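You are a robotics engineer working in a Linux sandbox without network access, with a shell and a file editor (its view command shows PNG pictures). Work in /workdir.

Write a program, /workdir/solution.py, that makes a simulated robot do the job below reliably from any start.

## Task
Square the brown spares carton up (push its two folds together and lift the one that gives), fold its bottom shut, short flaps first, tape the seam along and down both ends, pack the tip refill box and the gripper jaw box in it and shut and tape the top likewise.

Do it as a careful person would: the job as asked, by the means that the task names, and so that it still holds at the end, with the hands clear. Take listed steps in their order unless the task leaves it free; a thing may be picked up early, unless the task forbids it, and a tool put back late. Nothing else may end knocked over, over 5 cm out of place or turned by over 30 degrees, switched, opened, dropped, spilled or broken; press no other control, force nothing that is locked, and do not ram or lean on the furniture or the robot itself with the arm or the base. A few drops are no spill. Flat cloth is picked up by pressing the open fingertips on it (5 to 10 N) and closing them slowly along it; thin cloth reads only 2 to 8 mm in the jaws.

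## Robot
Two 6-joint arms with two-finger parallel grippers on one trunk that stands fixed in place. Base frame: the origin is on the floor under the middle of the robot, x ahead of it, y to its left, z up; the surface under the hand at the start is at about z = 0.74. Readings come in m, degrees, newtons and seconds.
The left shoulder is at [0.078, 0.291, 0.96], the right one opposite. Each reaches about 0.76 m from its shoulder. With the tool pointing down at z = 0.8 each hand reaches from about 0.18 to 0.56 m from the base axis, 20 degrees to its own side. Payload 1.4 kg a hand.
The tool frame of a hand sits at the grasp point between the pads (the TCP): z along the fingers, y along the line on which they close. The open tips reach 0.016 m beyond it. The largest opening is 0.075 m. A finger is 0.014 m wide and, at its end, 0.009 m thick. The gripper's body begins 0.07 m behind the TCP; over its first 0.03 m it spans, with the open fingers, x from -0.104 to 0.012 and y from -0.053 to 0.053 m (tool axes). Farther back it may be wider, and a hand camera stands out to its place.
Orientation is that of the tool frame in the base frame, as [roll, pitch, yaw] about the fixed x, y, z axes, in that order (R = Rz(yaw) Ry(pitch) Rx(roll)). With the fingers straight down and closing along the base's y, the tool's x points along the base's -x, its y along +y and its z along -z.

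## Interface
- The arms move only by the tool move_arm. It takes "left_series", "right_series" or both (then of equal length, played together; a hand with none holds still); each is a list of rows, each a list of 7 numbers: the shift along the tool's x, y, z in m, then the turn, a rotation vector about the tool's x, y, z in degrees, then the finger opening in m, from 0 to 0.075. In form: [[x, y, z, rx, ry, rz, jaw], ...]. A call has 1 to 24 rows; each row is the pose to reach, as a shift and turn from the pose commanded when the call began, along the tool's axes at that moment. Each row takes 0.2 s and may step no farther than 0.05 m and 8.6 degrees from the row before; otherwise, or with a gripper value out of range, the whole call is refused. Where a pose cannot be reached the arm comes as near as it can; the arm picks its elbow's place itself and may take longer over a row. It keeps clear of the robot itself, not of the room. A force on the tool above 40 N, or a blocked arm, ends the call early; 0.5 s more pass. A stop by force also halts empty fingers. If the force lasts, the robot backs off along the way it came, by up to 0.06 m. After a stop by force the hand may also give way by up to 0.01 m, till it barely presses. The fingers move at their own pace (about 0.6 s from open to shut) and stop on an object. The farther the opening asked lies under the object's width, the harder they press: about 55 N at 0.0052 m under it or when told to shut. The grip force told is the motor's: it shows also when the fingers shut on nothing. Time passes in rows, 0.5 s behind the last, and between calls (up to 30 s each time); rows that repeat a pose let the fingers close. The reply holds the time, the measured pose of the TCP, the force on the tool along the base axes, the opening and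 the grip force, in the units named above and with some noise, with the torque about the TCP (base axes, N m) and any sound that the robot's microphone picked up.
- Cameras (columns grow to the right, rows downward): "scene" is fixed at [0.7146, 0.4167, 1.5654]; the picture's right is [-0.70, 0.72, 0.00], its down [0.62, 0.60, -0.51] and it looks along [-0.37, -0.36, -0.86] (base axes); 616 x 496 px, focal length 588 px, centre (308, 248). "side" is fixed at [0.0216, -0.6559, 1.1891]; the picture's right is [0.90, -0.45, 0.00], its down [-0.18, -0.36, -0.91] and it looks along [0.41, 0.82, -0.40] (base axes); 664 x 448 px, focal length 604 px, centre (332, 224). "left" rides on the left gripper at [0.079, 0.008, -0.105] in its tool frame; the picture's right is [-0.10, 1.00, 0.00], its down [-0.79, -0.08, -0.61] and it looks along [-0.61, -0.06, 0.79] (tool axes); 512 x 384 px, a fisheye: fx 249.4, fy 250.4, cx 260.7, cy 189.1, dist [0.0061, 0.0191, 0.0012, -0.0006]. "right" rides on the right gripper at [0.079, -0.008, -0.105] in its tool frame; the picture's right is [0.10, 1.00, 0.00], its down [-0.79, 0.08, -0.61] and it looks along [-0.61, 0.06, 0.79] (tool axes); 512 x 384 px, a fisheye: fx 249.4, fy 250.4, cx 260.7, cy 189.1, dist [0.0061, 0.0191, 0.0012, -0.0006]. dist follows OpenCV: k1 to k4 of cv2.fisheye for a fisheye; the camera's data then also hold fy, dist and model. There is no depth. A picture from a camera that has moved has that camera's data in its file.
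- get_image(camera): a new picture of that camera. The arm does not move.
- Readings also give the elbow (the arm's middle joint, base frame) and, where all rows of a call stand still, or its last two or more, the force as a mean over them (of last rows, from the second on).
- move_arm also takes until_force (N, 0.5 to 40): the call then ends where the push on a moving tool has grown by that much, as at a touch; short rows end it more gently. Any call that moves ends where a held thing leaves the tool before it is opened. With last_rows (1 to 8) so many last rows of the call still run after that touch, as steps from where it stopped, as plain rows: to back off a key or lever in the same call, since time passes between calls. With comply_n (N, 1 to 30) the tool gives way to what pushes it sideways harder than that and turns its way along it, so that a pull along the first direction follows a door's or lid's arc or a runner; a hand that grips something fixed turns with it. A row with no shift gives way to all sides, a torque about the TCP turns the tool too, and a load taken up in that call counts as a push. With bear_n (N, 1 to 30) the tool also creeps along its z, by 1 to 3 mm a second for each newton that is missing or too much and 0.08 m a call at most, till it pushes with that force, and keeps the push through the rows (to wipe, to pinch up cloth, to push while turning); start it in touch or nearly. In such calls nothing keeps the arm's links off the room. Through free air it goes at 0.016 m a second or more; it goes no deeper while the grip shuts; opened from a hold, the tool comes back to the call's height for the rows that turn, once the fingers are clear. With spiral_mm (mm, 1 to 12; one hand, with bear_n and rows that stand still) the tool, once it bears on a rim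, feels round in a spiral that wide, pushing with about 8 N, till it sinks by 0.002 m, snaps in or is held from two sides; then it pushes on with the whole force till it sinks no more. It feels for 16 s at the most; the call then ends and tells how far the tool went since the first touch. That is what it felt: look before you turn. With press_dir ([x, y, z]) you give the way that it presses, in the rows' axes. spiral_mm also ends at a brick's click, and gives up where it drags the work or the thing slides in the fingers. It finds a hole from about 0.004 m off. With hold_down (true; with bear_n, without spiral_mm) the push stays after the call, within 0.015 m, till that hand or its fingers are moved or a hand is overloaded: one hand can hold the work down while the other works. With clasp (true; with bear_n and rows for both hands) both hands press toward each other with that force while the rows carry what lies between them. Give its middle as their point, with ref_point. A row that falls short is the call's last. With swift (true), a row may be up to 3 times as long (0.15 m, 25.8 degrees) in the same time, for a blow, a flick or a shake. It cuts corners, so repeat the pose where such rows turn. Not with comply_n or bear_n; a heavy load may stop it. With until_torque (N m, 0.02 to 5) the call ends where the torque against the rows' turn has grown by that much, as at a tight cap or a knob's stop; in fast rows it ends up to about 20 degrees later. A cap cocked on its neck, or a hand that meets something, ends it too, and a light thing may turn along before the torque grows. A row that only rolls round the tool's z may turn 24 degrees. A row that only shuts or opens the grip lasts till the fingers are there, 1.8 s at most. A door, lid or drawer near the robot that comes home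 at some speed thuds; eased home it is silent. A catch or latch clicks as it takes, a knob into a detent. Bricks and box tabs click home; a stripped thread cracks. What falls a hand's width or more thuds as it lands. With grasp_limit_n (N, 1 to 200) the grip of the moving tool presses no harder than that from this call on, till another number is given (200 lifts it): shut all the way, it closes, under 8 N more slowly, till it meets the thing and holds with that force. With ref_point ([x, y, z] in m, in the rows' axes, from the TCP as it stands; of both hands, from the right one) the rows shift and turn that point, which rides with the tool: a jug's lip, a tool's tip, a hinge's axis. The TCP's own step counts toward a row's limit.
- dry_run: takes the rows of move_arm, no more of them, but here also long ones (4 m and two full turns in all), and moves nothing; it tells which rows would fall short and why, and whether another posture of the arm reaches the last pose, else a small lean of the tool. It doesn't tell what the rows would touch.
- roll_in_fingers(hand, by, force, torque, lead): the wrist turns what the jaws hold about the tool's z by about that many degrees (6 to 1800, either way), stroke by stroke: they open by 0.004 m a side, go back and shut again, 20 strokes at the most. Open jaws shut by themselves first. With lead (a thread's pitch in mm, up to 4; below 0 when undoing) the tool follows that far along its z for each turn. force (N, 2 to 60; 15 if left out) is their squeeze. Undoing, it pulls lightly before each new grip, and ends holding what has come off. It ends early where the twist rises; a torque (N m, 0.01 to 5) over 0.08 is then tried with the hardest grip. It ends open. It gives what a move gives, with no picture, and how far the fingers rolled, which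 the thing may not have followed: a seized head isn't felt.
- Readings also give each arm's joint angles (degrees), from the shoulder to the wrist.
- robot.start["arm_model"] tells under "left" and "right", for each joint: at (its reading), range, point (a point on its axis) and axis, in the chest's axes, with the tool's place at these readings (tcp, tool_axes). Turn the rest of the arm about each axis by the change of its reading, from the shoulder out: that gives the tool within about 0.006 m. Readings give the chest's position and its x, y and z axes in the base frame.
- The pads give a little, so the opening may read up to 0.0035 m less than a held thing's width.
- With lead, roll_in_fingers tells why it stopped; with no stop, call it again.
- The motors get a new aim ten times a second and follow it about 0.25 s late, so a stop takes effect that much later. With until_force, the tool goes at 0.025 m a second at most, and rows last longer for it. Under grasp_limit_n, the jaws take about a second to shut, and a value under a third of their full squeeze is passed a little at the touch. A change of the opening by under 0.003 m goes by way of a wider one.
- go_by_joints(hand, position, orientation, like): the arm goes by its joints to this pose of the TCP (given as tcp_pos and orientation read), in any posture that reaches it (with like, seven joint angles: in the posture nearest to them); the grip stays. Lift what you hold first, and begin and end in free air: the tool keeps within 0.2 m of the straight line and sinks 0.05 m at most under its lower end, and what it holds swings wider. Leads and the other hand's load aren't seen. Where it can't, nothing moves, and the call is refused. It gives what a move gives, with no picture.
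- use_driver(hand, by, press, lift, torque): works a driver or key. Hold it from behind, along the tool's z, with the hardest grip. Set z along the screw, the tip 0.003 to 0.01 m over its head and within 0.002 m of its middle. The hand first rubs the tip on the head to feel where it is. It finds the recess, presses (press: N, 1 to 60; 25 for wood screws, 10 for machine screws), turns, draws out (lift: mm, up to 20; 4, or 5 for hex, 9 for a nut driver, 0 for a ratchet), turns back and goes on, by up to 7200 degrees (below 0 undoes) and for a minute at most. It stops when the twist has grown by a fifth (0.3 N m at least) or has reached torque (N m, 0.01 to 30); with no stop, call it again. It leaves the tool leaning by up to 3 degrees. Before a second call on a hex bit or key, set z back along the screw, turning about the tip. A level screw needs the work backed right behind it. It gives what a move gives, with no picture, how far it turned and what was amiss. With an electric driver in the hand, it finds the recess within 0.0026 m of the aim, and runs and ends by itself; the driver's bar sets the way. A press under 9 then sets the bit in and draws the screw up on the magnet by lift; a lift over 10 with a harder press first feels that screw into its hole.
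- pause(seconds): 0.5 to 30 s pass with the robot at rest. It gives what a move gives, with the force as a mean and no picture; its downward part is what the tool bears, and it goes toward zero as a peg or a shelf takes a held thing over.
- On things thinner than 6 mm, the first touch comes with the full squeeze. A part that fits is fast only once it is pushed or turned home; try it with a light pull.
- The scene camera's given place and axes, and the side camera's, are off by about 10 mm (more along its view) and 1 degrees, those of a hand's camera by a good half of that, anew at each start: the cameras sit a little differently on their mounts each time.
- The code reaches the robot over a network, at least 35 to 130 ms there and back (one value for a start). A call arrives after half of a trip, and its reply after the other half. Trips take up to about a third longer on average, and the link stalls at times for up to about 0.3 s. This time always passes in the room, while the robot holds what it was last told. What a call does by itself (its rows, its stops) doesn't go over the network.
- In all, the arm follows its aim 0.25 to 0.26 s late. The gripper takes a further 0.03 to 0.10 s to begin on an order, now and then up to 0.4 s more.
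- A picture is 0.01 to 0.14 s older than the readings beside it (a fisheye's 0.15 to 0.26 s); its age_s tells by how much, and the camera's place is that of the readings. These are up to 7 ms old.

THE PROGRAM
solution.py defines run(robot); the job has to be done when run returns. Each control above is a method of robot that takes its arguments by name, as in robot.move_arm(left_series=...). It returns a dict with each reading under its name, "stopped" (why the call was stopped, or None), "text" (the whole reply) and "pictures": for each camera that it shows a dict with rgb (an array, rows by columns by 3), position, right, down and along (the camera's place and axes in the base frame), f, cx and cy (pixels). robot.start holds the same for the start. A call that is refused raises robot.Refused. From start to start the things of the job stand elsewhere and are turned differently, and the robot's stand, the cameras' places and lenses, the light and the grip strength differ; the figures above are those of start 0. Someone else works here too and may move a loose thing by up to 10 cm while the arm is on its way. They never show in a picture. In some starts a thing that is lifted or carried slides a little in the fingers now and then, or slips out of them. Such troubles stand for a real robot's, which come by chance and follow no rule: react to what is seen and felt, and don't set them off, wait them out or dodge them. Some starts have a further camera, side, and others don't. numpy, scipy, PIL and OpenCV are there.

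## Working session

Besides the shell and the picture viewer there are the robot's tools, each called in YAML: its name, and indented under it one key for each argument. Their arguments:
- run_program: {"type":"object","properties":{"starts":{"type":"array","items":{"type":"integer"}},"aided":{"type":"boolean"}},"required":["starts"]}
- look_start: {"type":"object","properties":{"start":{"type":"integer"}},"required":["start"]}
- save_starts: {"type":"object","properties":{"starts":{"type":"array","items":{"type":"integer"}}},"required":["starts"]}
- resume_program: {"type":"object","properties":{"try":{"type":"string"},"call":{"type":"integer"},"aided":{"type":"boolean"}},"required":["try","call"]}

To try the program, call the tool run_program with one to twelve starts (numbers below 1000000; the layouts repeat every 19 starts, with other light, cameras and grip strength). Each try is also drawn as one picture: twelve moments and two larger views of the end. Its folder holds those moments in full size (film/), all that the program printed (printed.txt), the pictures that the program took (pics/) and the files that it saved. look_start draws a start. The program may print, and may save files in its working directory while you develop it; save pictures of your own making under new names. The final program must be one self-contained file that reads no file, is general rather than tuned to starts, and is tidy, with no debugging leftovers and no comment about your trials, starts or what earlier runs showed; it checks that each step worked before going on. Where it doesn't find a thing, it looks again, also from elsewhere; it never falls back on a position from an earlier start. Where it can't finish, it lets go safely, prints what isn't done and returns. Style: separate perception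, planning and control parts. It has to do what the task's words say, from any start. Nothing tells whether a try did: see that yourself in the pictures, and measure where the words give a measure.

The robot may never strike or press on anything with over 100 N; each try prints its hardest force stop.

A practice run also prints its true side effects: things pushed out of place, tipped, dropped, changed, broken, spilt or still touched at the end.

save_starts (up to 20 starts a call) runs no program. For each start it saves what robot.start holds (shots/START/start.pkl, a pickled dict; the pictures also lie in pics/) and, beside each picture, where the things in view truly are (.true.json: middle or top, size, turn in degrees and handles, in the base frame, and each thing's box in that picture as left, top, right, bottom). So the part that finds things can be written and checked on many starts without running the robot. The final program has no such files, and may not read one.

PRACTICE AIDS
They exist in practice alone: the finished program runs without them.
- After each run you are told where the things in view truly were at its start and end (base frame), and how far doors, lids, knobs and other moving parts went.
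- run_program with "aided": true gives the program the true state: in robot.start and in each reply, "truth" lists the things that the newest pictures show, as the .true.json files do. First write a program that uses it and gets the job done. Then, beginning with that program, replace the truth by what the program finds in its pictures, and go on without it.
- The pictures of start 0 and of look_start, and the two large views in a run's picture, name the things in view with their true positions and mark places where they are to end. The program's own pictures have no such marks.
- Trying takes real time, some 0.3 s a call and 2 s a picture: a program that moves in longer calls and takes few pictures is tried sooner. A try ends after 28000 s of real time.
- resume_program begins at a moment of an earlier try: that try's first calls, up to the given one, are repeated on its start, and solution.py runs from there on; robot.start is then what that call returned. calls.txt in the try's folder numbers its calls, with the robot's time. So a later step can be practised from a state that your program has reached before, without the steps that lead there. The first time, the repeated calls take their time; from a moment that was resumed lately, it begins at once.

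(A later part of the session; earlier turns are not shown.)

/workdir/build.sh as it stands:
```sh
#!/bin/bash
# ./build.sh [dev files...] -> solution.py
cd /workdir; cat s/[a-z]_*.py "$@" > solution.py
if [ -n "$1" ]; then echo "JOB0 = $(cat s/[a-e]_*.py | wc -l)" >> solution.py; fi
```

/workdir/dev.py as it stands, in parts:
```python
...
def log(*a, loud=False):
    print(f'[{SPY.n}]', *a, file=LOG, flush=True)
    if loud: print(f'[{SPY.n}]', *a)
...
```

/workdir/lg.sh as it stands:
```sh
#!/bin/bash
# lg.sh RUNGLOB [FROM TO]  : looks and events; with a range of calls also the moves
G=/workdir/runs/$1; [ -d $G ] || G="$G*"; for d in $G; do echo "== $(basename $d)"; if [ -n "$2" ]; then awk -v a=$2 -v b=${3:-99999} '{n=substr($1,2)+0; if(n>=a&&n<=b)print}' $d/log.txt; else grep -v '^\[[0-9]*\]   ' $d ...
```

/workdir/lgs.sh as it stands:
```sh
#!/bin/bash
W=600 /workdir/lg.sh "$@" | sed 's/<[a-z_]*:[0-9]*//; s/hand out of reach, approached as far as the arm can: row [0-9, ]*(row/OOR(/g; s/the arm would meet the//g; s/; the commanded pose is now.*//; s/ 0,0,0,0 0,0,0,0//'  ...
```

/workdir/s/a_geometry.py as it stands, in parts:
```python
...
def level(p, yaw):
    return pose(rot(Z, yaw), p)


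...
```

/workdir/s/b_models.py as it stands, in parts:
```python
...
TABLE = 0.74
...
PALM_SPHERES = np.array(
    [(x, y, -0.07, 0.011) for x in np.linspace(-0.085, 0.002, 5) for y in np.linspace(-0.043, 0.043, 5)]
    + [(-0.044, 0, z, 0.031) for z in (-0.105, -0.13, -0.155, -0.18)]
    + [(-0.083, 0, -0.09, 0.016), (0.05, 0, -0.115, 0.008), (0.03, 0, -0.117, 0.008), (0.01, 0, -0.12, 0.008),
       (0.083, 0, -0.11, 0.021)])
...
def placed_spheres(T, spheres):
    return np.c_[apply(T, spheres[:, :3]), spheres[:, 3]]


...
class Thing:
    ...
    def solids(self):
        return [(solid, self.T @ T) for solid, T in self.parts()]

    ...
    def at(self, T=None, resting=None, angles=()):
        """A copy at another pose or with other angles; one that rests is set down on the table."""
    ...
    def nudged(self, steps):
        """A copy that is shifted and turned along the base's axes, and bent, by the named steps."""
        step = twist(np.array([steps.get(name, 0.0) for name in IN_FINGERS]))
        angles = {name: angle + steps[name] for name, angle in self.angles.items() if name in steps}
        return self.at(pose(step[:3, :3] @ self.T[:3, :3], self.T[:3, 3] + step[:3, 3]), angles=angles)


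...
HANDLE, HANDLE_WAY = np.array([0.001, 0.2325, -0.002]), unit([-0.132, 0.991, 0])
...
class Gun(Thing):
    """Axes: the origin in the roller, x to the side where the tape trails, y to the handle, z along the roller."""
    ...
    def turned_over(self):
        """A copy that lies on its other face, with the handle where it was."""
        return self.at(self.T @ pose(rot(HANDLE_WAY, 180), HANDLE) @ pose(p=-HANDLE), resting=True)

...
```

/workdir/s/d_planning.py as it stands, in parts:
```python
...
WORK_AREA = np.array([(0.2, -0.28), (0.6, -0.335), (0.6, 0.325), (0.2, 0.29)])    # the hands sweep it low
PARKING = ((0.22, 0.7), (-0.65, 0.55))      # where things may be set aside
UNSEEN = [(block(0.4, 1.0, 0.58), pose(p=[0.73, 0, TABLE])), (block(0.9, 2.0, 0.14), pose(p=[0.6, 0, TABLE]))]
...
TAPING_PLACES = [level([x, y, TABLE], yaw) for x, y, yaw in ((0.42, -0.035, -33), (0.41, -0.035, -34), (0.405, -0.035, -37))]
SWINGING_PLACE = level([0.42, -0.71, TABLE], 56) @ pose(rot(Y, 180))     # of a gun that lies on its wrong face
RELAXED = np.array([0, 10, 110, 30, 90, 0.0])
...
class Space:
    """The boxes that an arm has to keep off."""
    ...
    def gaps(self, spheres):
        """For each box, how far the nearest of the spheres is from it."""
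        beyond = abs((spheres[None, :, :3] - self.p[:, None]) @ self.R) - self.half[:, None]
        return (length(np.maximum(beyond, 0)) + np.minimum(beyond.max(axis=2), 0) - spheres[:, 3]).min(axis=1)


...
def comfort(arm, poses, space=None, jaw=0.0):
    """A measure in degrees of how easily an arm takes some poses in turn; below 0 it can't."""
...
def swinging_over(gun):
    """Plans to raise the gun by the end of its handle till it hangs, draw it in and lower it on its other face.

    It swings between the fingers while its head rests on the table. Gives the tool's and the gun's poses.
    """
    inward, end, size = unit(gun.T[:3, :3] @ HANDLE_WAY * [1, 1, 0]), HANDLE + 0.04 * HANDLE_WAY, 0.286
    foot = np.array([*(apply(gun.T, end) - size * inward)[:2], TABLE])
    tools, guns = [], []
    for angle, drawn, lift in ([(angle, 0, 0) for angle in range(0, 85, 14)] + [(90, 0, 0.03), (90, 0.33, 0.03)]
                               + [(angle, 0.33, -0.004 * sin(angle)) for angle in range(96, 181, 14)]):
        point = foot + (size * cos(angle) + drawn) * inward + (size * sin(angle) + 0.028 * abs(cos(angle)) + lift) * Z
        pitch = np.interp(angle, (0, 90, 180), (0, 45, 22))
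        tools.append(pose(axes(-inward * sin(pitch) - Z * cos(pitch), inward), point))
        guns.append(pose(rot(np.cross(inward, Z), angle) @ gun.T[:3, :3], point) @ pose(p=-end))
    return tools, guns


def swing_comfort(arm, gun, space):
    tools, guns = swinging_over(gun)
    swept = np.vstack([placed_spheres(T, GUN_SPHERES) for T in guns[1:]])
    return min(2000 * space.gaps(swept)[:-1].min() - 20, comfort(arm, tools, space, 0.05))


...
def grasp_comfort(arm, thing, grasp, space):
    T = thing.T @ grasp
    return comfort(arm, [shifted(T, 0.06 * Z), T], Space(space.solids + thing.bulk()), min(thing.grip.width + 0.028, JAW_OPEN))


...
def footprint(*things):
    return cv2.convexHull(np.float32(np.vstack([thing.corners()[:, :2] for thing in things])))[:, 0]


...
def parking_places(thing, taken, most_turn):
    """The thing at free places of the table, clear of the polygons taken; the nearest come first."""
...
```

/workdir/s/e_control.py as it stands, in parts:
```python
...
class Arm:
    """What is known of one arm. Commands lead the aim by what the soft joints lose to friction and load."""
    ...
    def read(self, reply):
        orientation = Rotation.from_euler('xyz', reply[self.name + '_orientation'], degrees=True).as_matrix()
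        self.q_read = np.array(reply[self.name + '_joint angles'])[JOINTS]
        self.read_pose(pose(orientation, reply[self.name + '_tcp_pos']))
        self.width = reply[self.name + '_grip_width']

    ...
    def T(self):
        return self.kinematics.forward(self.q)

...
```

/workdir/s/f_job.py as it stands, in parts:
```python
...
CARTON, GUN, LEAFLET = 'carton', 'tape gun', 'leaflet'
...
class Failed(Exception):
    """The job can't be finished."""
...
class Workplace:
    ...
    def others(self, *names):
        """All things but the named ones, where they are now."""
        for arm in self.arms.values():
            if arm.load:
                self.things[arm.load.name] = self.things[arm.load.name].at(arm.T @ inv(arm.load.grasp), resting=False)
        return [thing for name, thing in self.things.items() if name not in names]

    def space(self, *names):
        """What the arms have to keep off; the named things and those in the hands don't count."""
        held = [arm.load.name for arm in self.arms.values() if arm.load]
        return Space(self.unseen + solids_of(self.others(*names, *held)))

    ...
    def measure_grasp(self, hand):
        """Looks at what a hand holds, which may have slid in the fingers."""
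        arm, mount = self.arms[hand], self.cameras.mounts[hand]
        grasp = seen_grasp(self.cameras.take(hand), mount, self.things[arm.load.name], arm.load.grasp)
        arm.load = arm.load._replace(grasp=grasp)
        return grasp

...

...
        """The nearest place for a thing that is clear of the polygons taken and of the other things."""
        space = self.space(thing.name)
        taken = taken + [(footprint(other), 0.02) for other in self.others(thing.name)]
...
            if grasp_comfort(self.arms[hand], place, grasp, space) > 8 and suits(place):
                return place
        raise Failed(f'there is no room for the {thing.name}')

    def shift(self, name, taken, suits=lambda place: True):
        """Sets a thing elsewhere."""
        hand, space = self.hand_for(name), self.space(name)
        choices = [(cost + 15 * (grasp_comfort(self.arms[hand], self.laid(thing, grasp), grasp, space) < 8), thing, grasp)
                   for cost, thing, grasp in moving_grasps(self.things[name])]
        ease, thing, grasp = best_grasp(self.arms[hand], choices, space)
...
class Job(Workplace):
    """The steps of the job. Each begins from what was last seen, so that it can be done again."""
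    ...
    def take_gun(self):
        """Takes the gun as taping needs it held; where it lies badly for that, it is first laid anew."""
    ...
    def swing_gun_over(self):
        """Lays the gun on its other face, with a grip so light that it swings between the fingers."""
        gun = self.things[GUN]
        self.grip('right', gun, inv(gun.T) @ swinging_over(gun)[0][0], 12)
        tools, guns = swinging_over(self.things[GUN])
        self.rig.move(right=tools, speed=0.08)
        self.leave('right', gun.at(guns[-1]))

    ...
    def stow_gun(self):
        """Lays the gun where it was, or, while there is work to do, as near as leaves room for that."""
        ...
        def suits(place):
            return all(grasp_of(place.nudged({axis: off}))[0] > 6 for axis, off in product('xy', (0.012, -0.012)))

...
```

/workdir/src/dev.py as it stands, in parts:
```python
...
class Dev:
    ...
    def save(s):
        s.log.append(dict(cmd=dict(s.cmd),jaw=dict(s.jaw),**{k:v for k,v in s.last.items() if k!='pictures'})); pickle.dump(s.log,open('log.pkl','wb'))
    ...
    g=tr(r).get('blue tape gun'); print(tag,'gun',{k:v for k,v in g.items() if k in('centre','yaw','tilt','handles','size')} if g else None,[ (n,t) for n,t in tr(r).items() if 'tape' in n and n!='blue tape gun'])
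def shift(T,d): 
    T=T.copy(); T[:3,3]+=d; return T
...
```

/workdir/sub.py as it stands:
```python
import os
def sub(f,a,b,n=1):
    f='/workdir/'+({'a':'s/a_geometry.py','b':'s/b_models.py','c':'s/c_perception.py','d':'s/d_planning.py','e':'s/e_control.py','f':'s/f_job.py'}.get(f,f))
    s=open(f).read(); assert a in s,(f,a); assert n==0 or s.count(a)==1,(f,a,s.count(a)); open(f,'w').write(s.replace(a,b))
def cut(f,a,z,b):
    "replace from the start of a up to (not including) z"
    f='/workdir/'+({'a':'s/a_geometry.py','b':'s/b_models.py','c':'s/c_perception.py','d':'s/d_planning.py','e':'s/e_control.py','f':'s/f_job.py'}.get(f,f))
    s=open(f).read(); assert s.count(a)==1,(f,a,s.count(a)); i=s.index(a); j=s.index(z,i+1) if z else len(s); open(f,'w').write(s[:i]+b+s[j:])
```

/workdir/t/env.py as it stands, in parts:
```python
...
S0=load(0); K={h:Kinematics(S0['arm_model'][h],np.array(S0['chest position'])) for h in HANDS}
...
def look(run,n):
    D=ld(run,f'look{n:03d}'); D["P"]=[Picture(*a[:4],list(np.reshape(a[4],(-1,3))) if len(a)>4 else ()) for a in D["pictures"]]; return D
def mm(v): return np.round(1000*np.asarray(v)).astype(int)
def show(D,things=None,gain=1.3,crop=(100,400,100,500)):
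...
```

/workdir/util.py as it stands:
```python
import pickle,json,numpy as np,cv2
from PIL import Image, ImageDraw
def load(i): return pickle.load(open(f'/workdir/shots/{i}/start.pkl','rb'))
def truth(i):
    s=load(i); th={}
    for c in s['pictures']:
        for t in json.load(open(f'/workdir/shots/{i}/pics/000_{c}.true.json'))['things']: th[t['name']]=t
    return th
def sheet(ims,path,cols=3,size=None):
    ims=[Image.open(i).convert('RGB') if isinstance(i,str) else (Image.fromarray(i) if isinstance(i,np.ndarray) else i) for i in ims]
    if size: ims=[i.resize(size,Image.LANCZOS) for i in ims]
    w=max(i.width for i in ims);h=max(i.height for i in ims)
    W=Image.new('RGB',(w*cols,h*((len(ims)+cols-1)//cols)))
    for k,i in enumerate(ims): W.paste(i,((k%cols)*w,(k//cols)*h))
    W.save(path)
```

View /workdir/tmp/a.png

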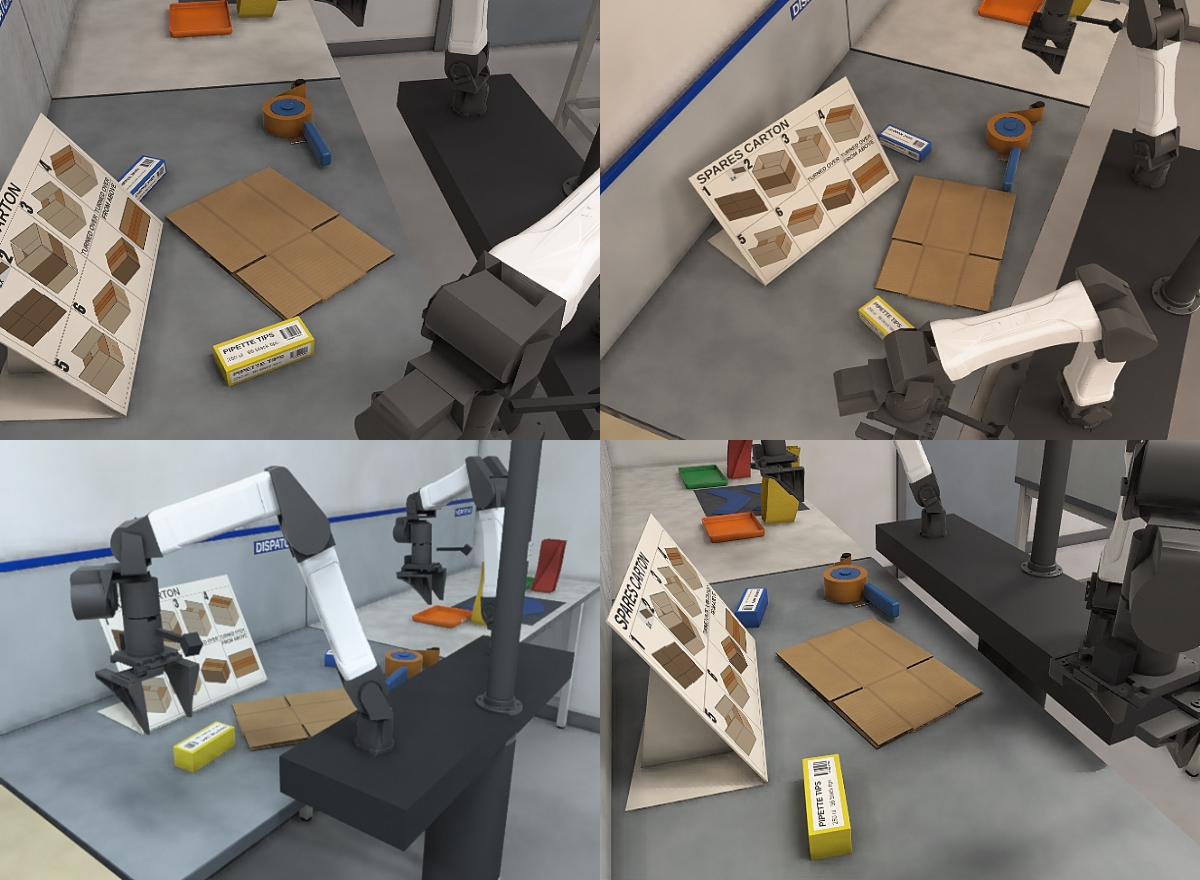

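```bash
cd /workdir; export OMP_NUM_THREADS=1; python3 - <<'E'
from sub import *
sub('d',"(90, 0.33, 0.03)]","(90, size, 0.03)]")
sub('d',"(angle, 0.33, -0.004","(angle, size, -0.004")
sub('d',"    return min(2000 * space.gaps(swept)[:-1].min() - 20, comfort(arm, tools, space, 0.05))","    room = min(space.gaps(swept)[:-1].min() - 0.01, tools[0][0, 3] - TABLE_EDGE)\n    return min(2000 * room, comfort(arm, tools, space, 0.05))")
sub('d',"PARKING = ","TABLE_EDGE = 0.25                           # the table begins no farther ahead than this\nPARKING = ")
sub('d',"level([0.42, -0.71, TABLE], 56)","level([0.465, -0.655, TABLE], 56)")
sub('d',"(0, 45, 22)","(0, 45, 24)")
E
cat > tmp/flip1.py <<'E'
exec(open('t/env.py').read())
arm=Arm('right',S0)
g=Gun().at(SWINGING_PLACE); t,G=swinging_over(g)
print(g.T[:3,:3]@HANDLE_WAY, mm(t[0][:3,3]), mm(t[-1][:3,3]), mm(G[-1][:3,3]), mm(footprint(g)).min(0),mm(footprint(g)).max(0))
for yaw in (0,15,-15):
  print(yaw)
  for dy in (-0.04,-0.02,0,0.02,0.04,0.06,0.08,0.1):
    print(dy,[round(swing_comfort(arm,g.nudged(dict(x=dx,y=dy,yaw=yaw)),Space([]))) for dx in (-0.06,-0.04,-0.02,0,0.02,0.04,0.06,0.08)])
print(min(Space(g.at(Gk,False).solids()).gaps(placed_spheres(T,PALM_SPHERES))[:6].min() for T,Gk in zip(t,G)))
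E
python3 tmp/flip1.py; grep -n "bend_back_flap\|STEP\|tape gun" runs/067_start20/log.txt | head -30 | cut -c1-150; ls runs/067_start20 | grep state | tr '\n' ' '
```

```text
[-0.7  0.7  0. ] [ 242 -499  768] [ 456 -689  768] [ 275 -486  770] [ 216 -688] [ 484 -475]
0
-0.04 [-136, -96, -56, -16, -10, -563, -563, -563]
-0.02 [-136, -96, -56, -16, -7, -10, -563, -563]
0 [-136, -96, -56, -16, 16, -8, -11, -563]
0.02 [-136, -96, -56, -16, 24, 14, -9, -24]
0.04 [-136, -96, -56, -16, 24, 24, 10, -6]
0.06 [-136, -96, -56, -16, 24, 24, 21, 2]
0.08 [-136, -96, -56, -16, 24, 24, 24, 16]
0.1 [-136, -96, -56, -16, 24, 24, 24, 24]
15
-0.04 [-202, -162, -122, -82, -557, -558, -42, -58]
-0.02 [-202, -162, -122, -82, -42, -559, -560, -560]
0 [-202, -162, -122, -82, -42, -10, -561, -561]
0.02 [-202, -162, -122, -82, -42, -7, -10, -562]
0.04 [-202, -162, -122, -82, -42, -2, -8, -12]
0.06 [-202, -162, -122, -82, -42, -2, 13, -563]
0.08 [-202, -162, -122, -82, -42, -2, 23, 8]
0.1 [-202, -162, -122, -82, -42, -2, 24, 19]
-15
-0.04 [-41, -1, 21, 6, -6, -561, -29, -560]
-0.02 [-41, -1, 24, 21, 5, -6, -560, -559]
0 [-41, -1, 24, 24, 20, -1, -10, -559]
0.02 [-41, -1, 24, 24, 24, 17, -8, -11]
0.04 [-41, -1, 24, 24, 24, 24, 11, -6]
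0.06 [-41, -1, 24, 24, 24, 24, 21, -4]
0.08 [-41, -1, 21, 23, 24, 24, 24, 13]
0.1 [-41, -1, 16, 19, 21, 23, 24, 21]
0.016823106745735044
1:[0] STEP find the carton 0s cpu 2
30:[68] STEP find the other things 110s cpu 28
36:[78] L5 find:69<survey:127 tape gun seen 213/238 s2.4 7s [ 341 -489  769] y-1 err [ 0 -5  0] 0.4
39:[78] STEP square the carton up 131s cpu 51
73:[123] L12 confirm:82<pick:149 tape gun seen 111/125 s3.3 0s [ 338 -488  769] y-1 err [-3 -5  0] 0.2
88:[140] L13 find:69<put:187 tape gun seen 79/89 s3.6 0s [ 344 -611  769] y-0 err [ 4 -7  0] 0.8
131:[192] STEP stand it on its top 331s cpu 80
147:[216] STEP fold its bottom shut and tape it 383s cpu 87
194:[279]   approach:272<bend_back_flap:544 l e[-3  4 -4] w0 F[ 1 -1  0] 
195:[280]   approach:272<bend_back_flap:544 r e[-3 -1 -5] w0 F[0 0 2] 
196:[281]   approach:273<bend_back_flap:544 r e[-2  1 -3] w0 F[ 1 -1 -1] 
197:[282]   approach:273<bend_back_flap:544 r e[1 1 2] w0 F[ 1 -2 -1] 
198:[283]   approach:273<bend_back_flap:544 r e[-3  0 -2] w0 F[-2 -1 -1] 
200:[287]   bend_back_flap:546<fold_flaps:500 l e[ 2  0 -2] w0 F[2 0 0] r e[-2 -3 -3] w0 F[-2 -2  0] | [432 -41 861] y-33 r0 p0 w87 52,95,0,95
201:[288]   bend_back_flap:547<fold_flaps:500 l e[ 7  9 -3] w0 F[1 0 7] r e[-1  0 -3] w0 F[-1 -1  0] | [434 -40 861] y-34 r0 p0 w87 52,95,87,95
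202:[290]   bend_back_flap:550<fold_flaps:500 l e[ 0  0 -4] w0 F[ 0  1 -2] r e[-2  0  0] w0 F[1 1 0] | [434 -39 861] y-33 r-0 p0 w87 52,95,51,95
205:[295] L27 find:69<bend_back_flap:552 carton seen 2s [435 -40 862] y-34 up1.0 w87 50,97,51,97 0,0,0,0 err [1 0 1] 0.2 truew87 52,95,51,95 2,0,2,0
208:[300] L28 confirm:82<pick:149 tape gun seen 68/77 s3.4 0s [ 335 -612  769] y-1 err [-5 -8  0] 0.2
251:[351] L32 find:69<put:187 tape gun seen 72/83 s3.7 0s [ 336 -612  769] y-2 err [ 3 -7  0] 0.6
256:[357] STEP turn the carton over 637s cpu 118
315:[445] STEP pack the tip refill box 831s cpu 169
349:[491] STEP push it to one side 913s cpu 181
365:[511] STEP pack the gripper jaw box 947s cpu 186
390:[542] STEP fold the top shut and tape it 995s cpu 192
435:[604]   approach:272<bend_back_flap:544 l e[-5  1 -5] w0 F[0 0 0] 
436:[605]   approach:272<bend_back_flap:544 r e[-4 -3 -5] w0 F[ 1 -1  1] 
437:[606]   approach:273<bend_back_flap:544 l e[-1 -3 -2] w0 F[ 1 -1  0] r e[-3 -2 -4] w0 F[-1 -1  1] 
438:[607]   approach:273<bend_back_flap:544 l e[-1 -2 -2] w0 F[1 0 0] r e[-1  2  0] w0 F[-2 -1 -1] 
439:[608]   approach:273<bend_back_flap:544 l e[ 0 -2 -2] w0 F[ 3 -1  0] r e[-3  1 -1] w0 F[-1  1  0] 
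441:[613]   bend_back_flap:546<fold_flaps:500 l e[ 0  0 -4] w0 F[ 4 -1  0] r e[-3 -3 -3] w0 F[-1 -1  1] 
state0000.pkl state0003.pkl state0008.pkl state0068.pkl state0078.pkl state0096.pkl state0119.pkl state0140.pkl state0157.pkl state0192.pkl state0216.pkl state0235.pkl state0258.pkl state0278.pkl state0295.pkl state0351.pkl state0357.pkl state0377.pkl state0394.pkl state0418.pkl state0445.pkl state0464.pkl state0491.pkl state0511.pkl state0542.pkl state0559.pkl state0582.pkl state0603.pkl state0621.pkl state0672.pkl state0678.pkl state0683.pkl 
```

```bash
cd /workdir; export OMP_NUM_THREADS=1; python3 - <<'E'
from sub import *
sub('d',"level([0.465, -0.655, TABLE], 56)","level([0.5, -0.605, TABLE], 56)")
E
cat > tmp/conv.py <<'E'
def convert(job):
    for D in (job.things, job.homes):
        if GUN in D and not isinstance(D[GUN], Gun): D[GUN] = Gun().at(D[GUN].T, D[GUN].resting)
    if GUN in job.doubts: job.doubts[GUN] = [Gun().at(g.T, g.resting) for g in job.doubts[GUN]]
    for arm in job.arms.values():
        if arm.load and arm.load.name == GUN: arm.load = arm.load._replace(origin=Gun().at(arm.load.origin.T))
on_resume = convert
E
cat > tmp/x.py <<'E'
INTS=6; RESUME=('067_start20',295); WATCH={'swing_gun_over':['scene','right']}
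def tape(self):
    if not getattr(self,'flipped',0):
        self.flipped=1
        _laid=self.laid
        self.laid=lambda thing,grasp: Gun().at(SWINGING_PLACE).turned_over()
        self.shift(GUN,[],lambda place: swing_comfort(self.arms['right'],place,self.space(GUN))>8)
        del self.laid
        self.swing_gun_over()
    self.take_gun(); log('TAKEN',self.measure_grasp('right').round(3),loud=True)
    self.stow_gun(); raise SystemExit
Job.tape=tape
ROWS=12
E
./build.sh dev.py tmp/conv.py tmp/x.py; ls -d runs/067_start20*
```

```text
runs/067_start20
```

resume_program:
  try: "067_start20"
  call: 295
  aided: true

```text
start 20: the program crashed; ended at 580 s after 28 calls; force stops 0; side effects: none; picture: runs/068_start20/film.png
truly, at the start (base frame, m): brown spares carton middle [0.455, 0.088, 0.742], turned -106.0 degrees; tip refill box middle [0.516, 0.347, 0.761], turned 1.0 degrees; brown spares carton inside top [0.412, 0.1, 0.813], turned -106.0 degrees; gripper jaw box middle [0.578, -0.242, 0.758], turned -132.0 degrees; blue tape gun middle [0.38, -0.329, 0.769], turned -82.0 degrees; brown spares carton right top flap middle [0.486, -0.103, 0.744], turned to -0.0 degrees (shut 90.0, open 0.0); brown spares carton right wall middle [0.407, -0.081, 0.744], turned to 2.0 degrees (shut 90.0, open 0.0)
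truly, at the end (base frame, m): brown spares carton middle [0.393, -0.089, 0.861], turned -32.0 degrees; tip refill box middle [0.516, 0.366, 0.761], turned 1.0 degrees; brown spares carton inside top [0.432, -0.029, 0.906], turned -32.0 degrees; gripper jaw box middle [0.586, -0.354, 0.758], turned -163.0 degrees; blue tape gun middle [0.392, -0.468, 0.769], turned -41.0 degrees; brown spares carton left wall middle [0.344, 0.027, 0.861], turned to 87.2 degrees (shut 90.0, open 0.0); brown spares carton left bottom flap middle [0.373, 0.006, 0.905], turned to 95.4 degrees (shut 90.0, open 0.0); brown spares carton back bottom flap middle [0.461, 0.005, 0.934], turned to 51.3 degrees (shut 90.0, open 0.0); brown spares carton back wall middle [0.476, 0.028, 0.861], turned to 92.8 degrees (shut 90.0, open 0.0); brown spares carton left top flap middle [0.344, 0.027, 0.779], turned to 0.0 degrees (shut 90.0, open 0.0); brown spares carton front bottom flap middle [0.408, -0.066, 0.934], turned to 51.6 degrees (shut 90.0, open 0.0); brown spares carton back top flap middle [0.475, 0.027, 0.775], turned to 1.8 degrees (shut 90.0, open 0.0); brown spares carton right bottom flap middle [0.496, -0.067, 0.905], turned to 95.3 degrees (shut 90.0, open 0.0)
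truly, parts that move: brown spares carton right top flap turns from 90 (shut) to 0 (open) degrees: -0 at the start, -0 to -0 on the way, 0 at the end; brown spares carton right wall turns from 90 (shut) to 0 (open) degrees: 2 at the start, 2 to 135 on the way, 87.2 at the end; brown spares carton left bottom flap turns from 90 (shut) to 0 (open) degrees: 0 at the start, 0 to 160.3 on the way, 95.4 at the end; brown spares carton left wall turns from 90 (shut) to 0 (open) degrees: 2 at the start, 2 to 135 on the way, 87.2 at the end; brown spares carton front bottom flap turns from 90 (shut) to 0 (open) degrees: 0 at the start, 0 to 90.5 on the way, 51.6 at the end; brown spares carton left top flap turns from 90 (shut) to 0 (open) degrees: 0 at the start, 0 to 0 on the way, 0 at the end; brown spares carton front top flap turns from 90 (shut) to 0 (open) degrees: 0 at the start, -1.5 to 2 on the way, 1.4 at the end; brown spares carton back bottom flap turns from 90 (shut) to 0 (open) degrees: 0 at the start, -0.8 to 90.5 on the way, 51.3 at the end
Traceback (most recent call last):
  File "solution.py", line 2628, in run
    try: _run(SPY)
         ~~~~^^^^^
  File "solution.py", line 2475, in run
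    job.attempt(step)
    ~~~~~~~~~~~^^^^^^
  File "solution.py", line 2617, in attempt
    return _attempt(self, step, *a)
  File "solution.py", line 1938, in attempt
    return step()
  File "solution.py", line 2183, in close_end
    self.tape()
    ~~~~~~~~~^^
  File "solution.py", line 2657, in tape
    self.shift(GUN,[],lambda place: swing_comfort(self.arms['right'],place,self.space(GUN))>8)
    ~~~~~~~~~~^^^^^^^^^^^^^^^^^^^^^^^^^^^^^^^^^^^^^^^^^^^^^^^^^^^^^^^^^^^^^^^^^^^^^^^^^^^^^^^^
  File "solution.py", line 1903, in shift
    self.put(hand, place)
    ~~~~~~~~^^^^^^^^^^^^^
  File "solution.py", line 1869, in put
    self.leave(hand, thing)
    ~~~~~~~~~~^^^^^^^^^^^^^
  File "solution.py", line 1876, in leave
    self.find(thing.name, [hand], [self.cameras.take(name) for name in ('scene', hand)])
    ~~~~~~~~~^^^^^^^^^^^^^^^^^^^^^^^^^^^^^^^^^^^^^^^^^^^^^^^^^^^^^^^^^^^^^^^^^^^^^^^^^^^
  File "solution.py", line 2609, in find_
    r = _find(self, *a, **k); keep(f'state{SPY.n:04d}.pkl', (SPY.t, SPY.step, self)); return r
                              ~~~~^^^^^^^^^^^^^^^^^^^^^^^^^^^^^^^^^^^^^^^^^^^^^^^^^^
  File "solution.py", line 2552, in keep
    with open(name, 'wb') as f: Keeper(f).dump(o)
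                                ~~~~~~~~~~~~~~^^^
AttributeError: Can't get local object 'tape.<locals>.<lambda>'
```

```bash
cd /workdir; sed -i 's/_laid=self.laid/_laid=Workplace.laid/; s/self.laid=lambda thing,grasp/Workplace.laid=lambda self,thing,grasp/; s/del self.laid/Workplace.laid=_laid/' tmp/x.py; ./build.sh dev.py tmp/conv.py tmp/x.py
```

```text
(no output)
```

resume_program:
  try: "067_start20"
  call: 295
  aided: true

```text
start 20: the program ran to its end; ended at 658 s after 57 calls; force stops 0; side effects: none; picture: runs/069_start20/film.png
truly, at the start (base frame, m): brown spares carton middle [0.455, 0.088, 0.742], turned -106.0 degrees; tip refill box middle [0.516, 0.347, 0.761], turned 1.0 degrees; brown spares carton inside top [0.412, 0.1, 0.813], turned -106.0 degrees; gripper jaw box middle [0.578, -0.242, 0.758], turned -132.0 degrees; blue tape gun middle [0.38, -0.329, 0.769], turned -82.0 degrees; brown spares carton right top flap middle [0.486, -0.103, 0.744], turned to -0.0 degrees (shut 90.0, open 0.0); brown spares carton right wall middle [0.407, -0.081, 0.744], turned to 2.0 degrees (shut 90.0, open 0.0)
truly, at the end (base frame, m): brown spares carton middle [0.393, -0.089, 0.861], turned -32.0 degrees; tip refill box middle [0.516, 0.366, 0.761], turned 1.0 degrees; gripper jaw box middle [0.586, -0.354, 0.758], turned -163.0 degrees; brown spares carton front bottom flap middle [0.408, -0.066, 0.934], turned to 51.6 degrees (shut 90.0, open 0.0); brown spares carton left wall middle [0.344, 0.027, 0.861], turned to 87.2 degrees (shut 90.0, open 0.0); brown spares carton right bottom flap middle [0.496, -0.067, 0.905], turned to 95.3 degrees (shut 90.0, open 0.0); brown spares carton left bottom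 flap middle [0.373, 0.006, 0.905], turned to 95.4 degrees (shut 90.0, open 0.0); brown spares carton front top flap middle [0.394, -0.089, 0.775], turned to 1.4 degrees (shut 90.0, open 0.0); blue tape gun middle [0.375, -0.525, 0.767], turned 162.0 degrees; brown spares carton right wall middle [0.525, -0.088, 0.861], turned to 87.2 degrees (shut 90.0, open 0.0); brown spares carton back bottom flap middle [0.461, 0.005, 0.934], turned to 51.3 degrees (shut 90.0, open 0.0); brown spares carton left top flap middle [0.344, 0.027, 0.779], turned to 0.0 degrees (shut 90.0, open 0.0); brown spares carton back wall middle [0.476, 0.028, 0.861], turned to 92.8 degrees (shut 90.0, open 0.0); brown spares carton right top flap middle [0.525, -0.088, 0.779], turned to 0.0 degrees (shut 90.0, open 0.0); brown spares carton back top flap middle [0.475, 0.027, 0.775], turned to 1.8 degrees (shut 90.0, open 0.0)
truly, parts that move: brown spares carton right top flap turns from 90 (shut) to 0 (open) degrees: -0 at the start, -0 to -0 on the way, 0 at the end; brown spares carton right wall turns from 90 (shut) to 0 (open) degrees: 2 at the start, 2 to 87.2 on the way, 87.2 at the end; brown spares carton front bottom flap turns from 90 (shut) to 0 (open) degrees: 51.6 at the start, 51.6 to 51.6 on the way, 51.6 at the end; brown spares carton left bottom flap turns from 90 (shut) to 0 (open) degrees: 95.4 at the start, 95.4 to 95.4 on the way, 95.4 at the end; brown spares carton back bottom flap turns from 90 (shut) to 0 (open) degrees: 51.3 at the start, 51.3 to 51.3 on the way, 51.3 at the end; brown spares carton left wall turns from 90 (shut) to 0 (open) degrees: 87.2 at the start, 87.2 to 87.2 on the way, 87.2 at the end; brown spares carton back wall turns from 90 (shut)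 to 0 (open) degrees: 92.8 at the start, 92.8 to 92.8 on the way, 92.8 at the end; brown spares carton right bottom flap turns from 90 (shut) to 0 (open) degrees: 95.3 at the start, 95.3 to 95.3 on the way, 95.3 at the end
Gave up: there is no room for the tape gun. Not done: fold its bottom shut and tape it; turn the carton over; pack the tip refill box; push it to one side; pack the gripper jaw box; fold the top shut and tape it; take the hands away.
[352] END 658s cpu 131
```

```bash
cd /workdir; C=170 ./lgs.sh 069_start20 | grep -v "go:\|view:"; ls runs/069_start20 | grep jpg
```

```text
== 069_start20
[295] STEP fold its bottom shut and tape it 524s cpu 2
[302] L1 confirm:82 tape gun seen 27/29 s4.3 0s [336 -613 769] y-0 err [-3 -9 0] 1.0
[320] L2 find:69 tape gun glimpsed 22/31 s4.5 11s [462 -614 769] y42 err [5 -5 0] 1.4
[323] L3 find:69 tape gun seen 91/113 s3.3 1s [455 -620 769] y40 err [-2 -12 0] 0.2
[328] L4 confirm:82 tape gun seen 28/31 s4.8 0s [455 -610 769] y41 err [-2 -2 0] 0.9
[348] L5 find:69 tape gun seen 28/28 s4.3 0s [205 -536 769] y78 err [-11 -1 -6] 3.7
[352] END 658s cpu 131
w0340_scene.jpg
w0341_right.jpg
```

```bash
cd /workdir; sed -n '/^\[328\]/,$p' runs/069_start20/log.txt | cut -c1-170; python3 - <<'E'
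exec(open('/workdir/t/env.py').read())
ims=[cv2.resize(cv2.imread('runs/069_start20/'+f)[...,::-1],(512,384)) for f in ('w0340_scene.jpg','w0341_right.jpg')]
D=look('069_start20',5); ims+=[cv2.resize(p.rgb,(512,384)) for p in D['P']]
Image.fromarray(np.vstack([np.hstack(ims[:2]),np.hstack(ims[2:4])])).save('tmp/a.png')
E
```

```text
[328] L4 confirm:82<grip:152 tape gun seen 28/31 s4.8 0s [ 455 -610  769] y41 err [-2 -2  0] 0.9
[329]   grip:154<swing_gun_over:609 r e[-7  0 -1] w50 F[-1 -1  1] 
[330]   grip:157<swing_gun_over:609 r e[ 1 -2 -2] w50 F[-1  1 -1] 
[331]   grip:157<swing_gun_over:609 r e[ 1  0 -1] w50 F[-1  0 -1] 
[332]   grip:158<swing_gun_over:609 r e[-1  2  0] w22 F[-1  0  0] 
[340]   swing_gun_over:611<tape:981 r e[-2 -2  0] w28 F[-3  1  1] | [434 -40 860] y-33 r0 p-0 w87 52,95,51,95
[343]   release:180<leave:196 r e[-2 -2  0] w29 F[-2  2  0] 
[344]   release:181<leave:196 r e[ 1 -3  1] w47 F[-2  1  0] 
[345]   leave:197<swing_gun_over:612 r e[ 1 -3 -4] w47 F[0 0 0] 
[348] L5 find:69<leave:198 tape gun seen 28/28 s4.3 0s [ 205 -536  769] y78 err [-11  -1  -6] 3.7
[350]   back_off:243<let_go:784 l e[-4 -2 -6] w0 F[ 0 -1  0] r e[-2 -2  1] w47 F[ 0  0 -2] 
[352]   withdraw:301<let_go:787 r e[-4  0 -1] w47 F[ 1 -1  0] | [434 -40 861] y-33 r-0 p0 w87 52,95,51,95
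[352] END 658s cpu 131Traceback (most recent call last):
    typemode, rawmode, color_modes = _fromarray_typemap[typekey]
                                     ~~~~~~~~~~~~~~~~~~^^^^^^^^^
KeyError: ((1, 1, 3), '<f4')

The above exception was the direct cause of the following exception:

Traceback (most recent call last):
  File "<stdin>", line 4, in <module>
TypeError: Cannot handle this data type: (1, 1, 3), <f4
```

View /workdir/tmp/a.png

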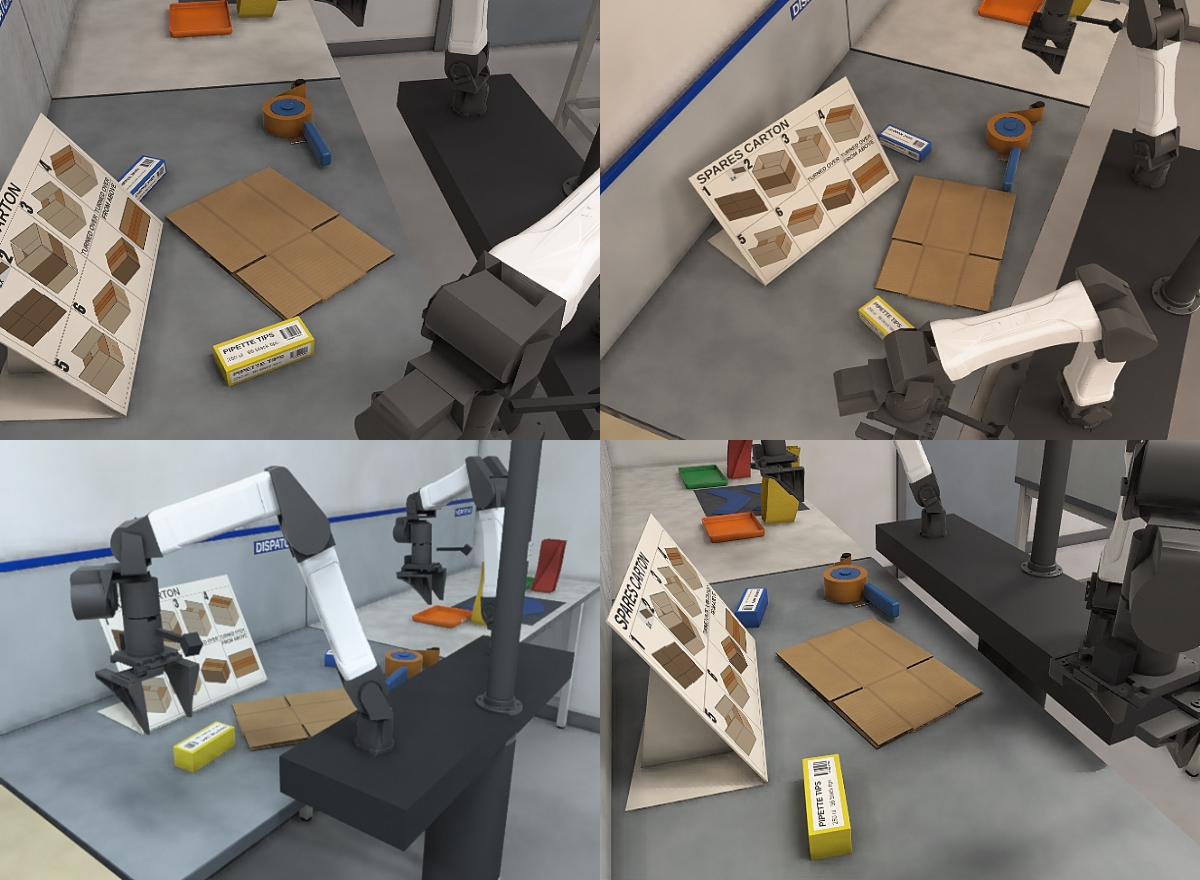

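```bash
cd /workdir; python3 - <<'E'
exec(open('/workdir/t/env.py').read())
ims=[cv2.resize(cv2.imread('runs/069_start20/'+f)[...,::-1],(512,384)) for f in ('w0340_scene.jpg','w0341_right.jpg')]
Image.fromarray(np.hstack(ims)).save('tmp/a.png')
E
```

```text
(no output)
```

View /workdir/tmp/a.png

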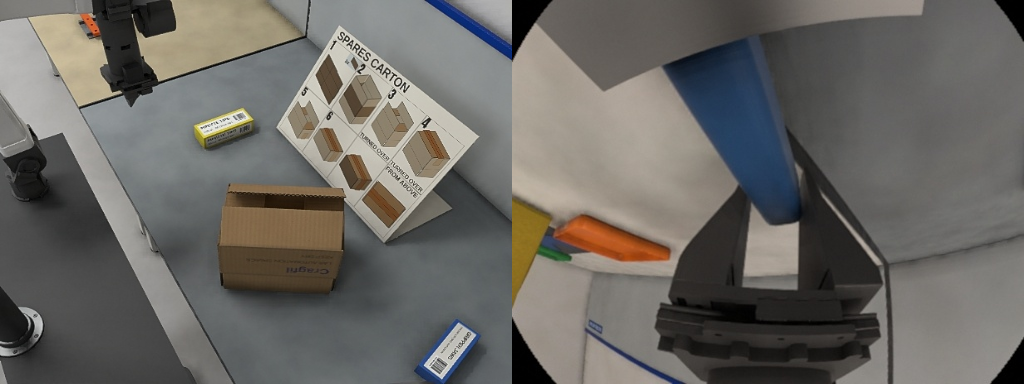

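```bash
cd /workdir; python3 - <<'E'
from sub import *
cut('f',"    def free_place(","    def shift",'''    def free_place(self, hand, thing, grasp, taken, suits=lambda place: True, most_turn=180):
        """The nearest place for a thing that is clear of the polygons taken and of the other things; if can be, one that suits."""
        space, nearest = self.space(thing.name), None
        taken = taken + [(footprint(other), 0.02) for other in self.others(thing.name)]
        for place in parking_places(thing, taken, min(most_turn, thing.period / 2)):
            if grasp_comfort(self.arms[hand], place, grasp, space) > 8:
                if suits(place):
                    return place
                nearest = nearest or place
        if nearest is None:
            raise Failed(f'there is no room for the {thing.name}')
        return nearest

''')
E
sed -i "s/RESUME=('067_start20',295)/RESUME=('069_start20',348)/; s/if not getattr(self,'flipped',0)/if 0/" tmp/x.py;  ./build.sh dev.py tmp/conv.py tmp/x.py; ls runs/069_start20 | grep state; tail -3 runs/069_start20/calls.txt
```

```text
state0295.pkl
state0323.pkl
state0348.pkl
350 651.6 s move_arm
351 654.8 s move_arm
352 657.5 s move_arm
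```

resume_program:
  try: "069_start20"
  call: 348
  aided: true

```text
start 20: the program ran to its end; ended at 918 s after 117 calls; force stops 0; side effects: spares gun is still touched; picture: runs/070_start20/film.png
truly, at the start (base frame, m): brown spares carton middle [0.455, 0.088, 0.742], turned -106.0 degrees; tip refill box middle [0.516, 0.347, 0.761], turned 1.0 degrees; brown spares carton inside top [0.412, 0.1, 0.813], turned -106.0 degrees; gripper jaw box middle [0.578, -0.242, 0.758], turned -132.0 degrees; blue tape gun middle [0.38, -0.329, 0.769], turned -82.0 degrees; brown spares carton right top flap middle [0.486, -0.103, 0.744], turned to -0.0 degrees (shut 90.0, open 0.0); brown spares carton right wall middle [0.407, -0.081, 0.744], turned to 2.0 degrees (shut 90.0, open 0.0)
truly, at the end (base frame, m): brown spares carton middle [0.393, -0.089, 0.861], turned -32.0 degrees; tip refill box middle [0.516, 0.366, 0.761], turned 1.0 degrees; gripper jaw box middle [0.586, -0.354, 0.758], turned -163.0 degrees; blue tape gun middle [0.451, -0.425, 0.768], turned -102.0 degrees; brown spares carton right wall middle [0.525, -0.088, 0.861], turned to 87.2 degrees (shut 90.0, open 0.0); brown spares carton front top flap middle [0.394, -0.089, 0.775], turned to 1.4 degrees (shut 90.0, open 0.0); brown spares carton left wall middle [0.344, 0.027, 0.861], turned to 87.2 degrees (shut 90.0, open 0.0); brown spares carton left bottom flap middle [0.373, 0.006, 0.905], turned to 95.4 degrees (shut 90.0, open 0.0); brown spares carton right bottom flap middle [0.496, -0.067, 0.905], turned to 95.3 degrees (shut 90.0, open 0.0); brown spares carton front bottom flap middle [0.408, -0.066, 0.934], turned to 51.6 degrees (shut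 90.0, open 0.0); brown spares carton back bottom flap middle [0.461, 0.005, 0.934], turned to 51.3 degrees (shut 90.0, open 0.0); brown spares carton left top flap middle [0.344, 0.027, 0.779], turned to 0.0 degrees (shut 90.0, open 0.0); brown spares carton back wall middle [0.476, 0.028, 0.861], turned to 92.8 degrees (shut 90.0, open 0.0); brown spares carton back top flap middle [0.475, 0.027, 0.775], turned to 1.8 degrees (shut 90.0, open 0.0)
truly, parts that move: brown spares carton right top flap turns from 90 (shut) to 0 (open) degrees: -0 at the start, -0 to -0 on the way, 0 at the end; brown spares carton right wall turns from 90 (shut) to 0 (open) degrees: 2 at the start, 2 to 87.2 on the way, 87.2 at the end; brown spares carton front bottom flap turns from 90 (shut) to 0 (open) degrees: 51.6 at the start, 51.6 to 51.6 on the way, 51.6 at the end; brown spares carton left bottom flap turns from 90 (shut) to 0 (open) degrees: 95.4 at the start, 95.4 to 95.4 on the way, 95.4 at the end; brown spares carton back bottom flap turns from 90 (shut) to 0 (open) degrees: 51.3 at the start, 51.3 to 51.3 on the way, 51.3 at the end; brown spares carton left wall turns from 90 (shut) to 0 (open) degrees: 87.2 at the start, 87.2 to 87.2 on the way, 87.2 at the end; brown spares carton back wall turns from 90 (shut) to 0 (open) degrees: 92.8 at the start, 92.8 to 92.8 on the way, 92.8 at the end; brown spares carton right bottom flap turns from 90 (shut) to 0 (open) degrees: 95.3 at the start, 95.3 to 95.3 on the way, 95.3 at the end
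[380] INTERRUPTED grip:156<pick:164 the fingers met the tape gun
[393] INTERRUPTED confirm:88<grip:152 the tape gun has moved
[407] INTERRUPTED grip:156<pick:164 the fingers met the tape gun
[422] INTERRUPTED confirm:88<grip:152 the tape gun has moved
[437] INTERRUPTED grip:156<pick:164 the fingers met the tape gun
[451] INTERRUPTED confirm:88<grip:152 the tape gun has moved
[465] INTERRUPTED grip:156<pick:164 the fingers met the tape gun
[465] END 918s cpu 268
```

```bash
cd /workdir; C=170 ./lgs.sh 070_start20 | grep -v "go:\|view:\|grip:\|release:\|put:"; ls runs/070_start20 | grep jpg
```

```text
== 070_start20
[348] STEP fold its bottom shut and tape it 619s cpu 1
[352] L1 confirm:82 tape gun seen 32/41 s3.5 0s [210 -542 769] y78 err [-6 -7 -6] 3.7
[368] L2 find:69 tape gun glimpsed 19/34 s4.2 10s [465 -591 769] y175 err [-2 -7 -6] 3.6
[371] L3 find:69 tape gun glimpsed 45/78 s3.3 15s [467 -591 769] y176 err [1 -7 -6] 3.6
[374] L4 find:69 tape gun seen 99/156 s2.4 24s [468 -593 769] y177 err [2 -9 -6] 3.9
[379] L5 confirm:82 tape gun seen 35/50 s4.2 0s [461 -584 769] y176 err [-5 0 -6] 3.7
[388] L6 find:69 tape gun seen 48/61 s5.6 0s [474 -600 769] y177 err [10 -15 -6] 3.9
[393] L7 confirm:82 tape gun seen 34/53 s4.2 0s [462 -584 769] y176 err [-3 0 -6] 3.7
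[393] INTERRUPTED confirm:88 the tape gun has moved
[401] L8 find:69 tape gun seen 46/63 s5.5 14s [468 -596 769] y177 err [3 -12 -6] 3.9
[406] L9 confirm:82 tape gun seen 32/49 s4.2 0s [462 -584 769] y176 err [-3 0 -6] 3.7
[416] L10 find:69 tape gun seen 46/61 s5.6 1s [473 -599 769] y176 err [9 -15 -6] 3.8
[422] L11 confirm:82 tape gun seen 34/54 s4.2 0s [461 -585 769] y176 err [-3 0 -6] 3.6
[422] INTERRUPTED confirm:88 the tape gun has moved
[430] L12 find:69 tape gun seen 47/63 s5.5 14s [468 -596 769] y176 err [3 -12 -6] 3.8
[436] L13 confirm:82 tape gun seen 33/50 s4.3 0s [460 -585 769] y176 err [-4 -1 -6] 3.7
[445] L14 find:69 tape gun seen 49/61 s5.6 1s [474 -599 769] y176 err [11 -15 -6] 4.0
[451] L15 confirm:82 tape gun seen 34/54 s4.2 0s [461 -585 769] y176 err [-2 0 -6] 3.8
[451] INTERRUPTED confirm:88 the tape gun has moved
[459] L16 find:69 tape gun seen 47/62 s5.6 1s [467 -596 769] y176 err [4 -12 -6] 4.0
[464] L17 confirm:82 tape gun seen 33/49 s4.3 0s [461 -584 769] y176 err [-2 0 -6] 3.9
[465] END 918s cpu 268
```

```bash
cd /workdir; export OMP_NUM_THREADS=1; sed -n '/^\[352\]/,/^\[383\]/p' runs/070_start20/log.txt | grep "grip\|put\|pick" | cut -c1-150; python3 - <<'E'
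exec(open('/workdir/t/env.py').read())
D=look('070_start20',5); print(D['truth']['blue tape gun']); 
D2=look('070_start20',4); D['P']=D['P'][2:]+D2['P'][1::2]
show(D)
E
```

```text
[352] L1 confirm:82<grip:152 tape gun seen 32/41 s3.5 0s [ 210 -542  769] y78 err [-6 -7 -6] 3.7
[353]   grip:154<pick:164 r e[2 0 4] w50 F[0 0 0] 
[354]   grip:157<pick:164 r e[ 1 -2  0] w50 F[0 0 1] 
[355]   grip:158<pick:164 r e[ 1 -2  0] w22 F[-1  0  4] 
[356]   pick:167<shift:228 r e[ 2 -3 -2] w22 F[-1 -1 -5] 
[358]   go:145<put:187 r e[-1  3 -6] w22 F[ 3  0 -5] | [434 -40 861] y-33 r-0 p0 w87 52,95,51,95
[359]   put:188<shift:229 r e[-2  3 -1] w22 F[ 0  0 -3] 
[360]   put:189<shift:229 r e[ 1  2 -1] w22 F[-2  1 -3] 
[361]   put:189<shift:229 r e[ 0  0 -1] w22 F[-3 -1 -4] 
[362]   put:190<shift:229 r e[ 0 -1  1] w22 F[ 0 -1 -4] 
[365]   leave:197<put:191 r e[-1 -1  0] w46 F[ 0 -1  0] 
[376]   go:145<grip:151 r e[ 3 -2  1] w50 F[-3  0  0] | [434 -40 861] y-33 r-0 p0 w87 52,95,51,95
[379] L5 confirm:82<grip:152 tape gun seen 35/50 s4.2 0s [ 461 -584  769] y176 err [-5  0 -6] 3.7
[380]   grip:154<pick:164 r e[-5 -3 30] w50 F[-1  3 16] | [434 -40 861] y-33 r-0 p-0 w87 52,95,51,95
[380] INTERRUPTED grip:156<pick:164 the fingers met the tape gun
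{'name': 'blue tape gun', 'centre': [0.453, -0.426, 0.767], 'size': [0.307, 0.125, 0.058], 'yaw': -102.0, 'tilt': 176, 'foot_top_z': [0.727, 0.808], 'handles': [[0.488, -0.338, 0.761]], 'n': 379}
```

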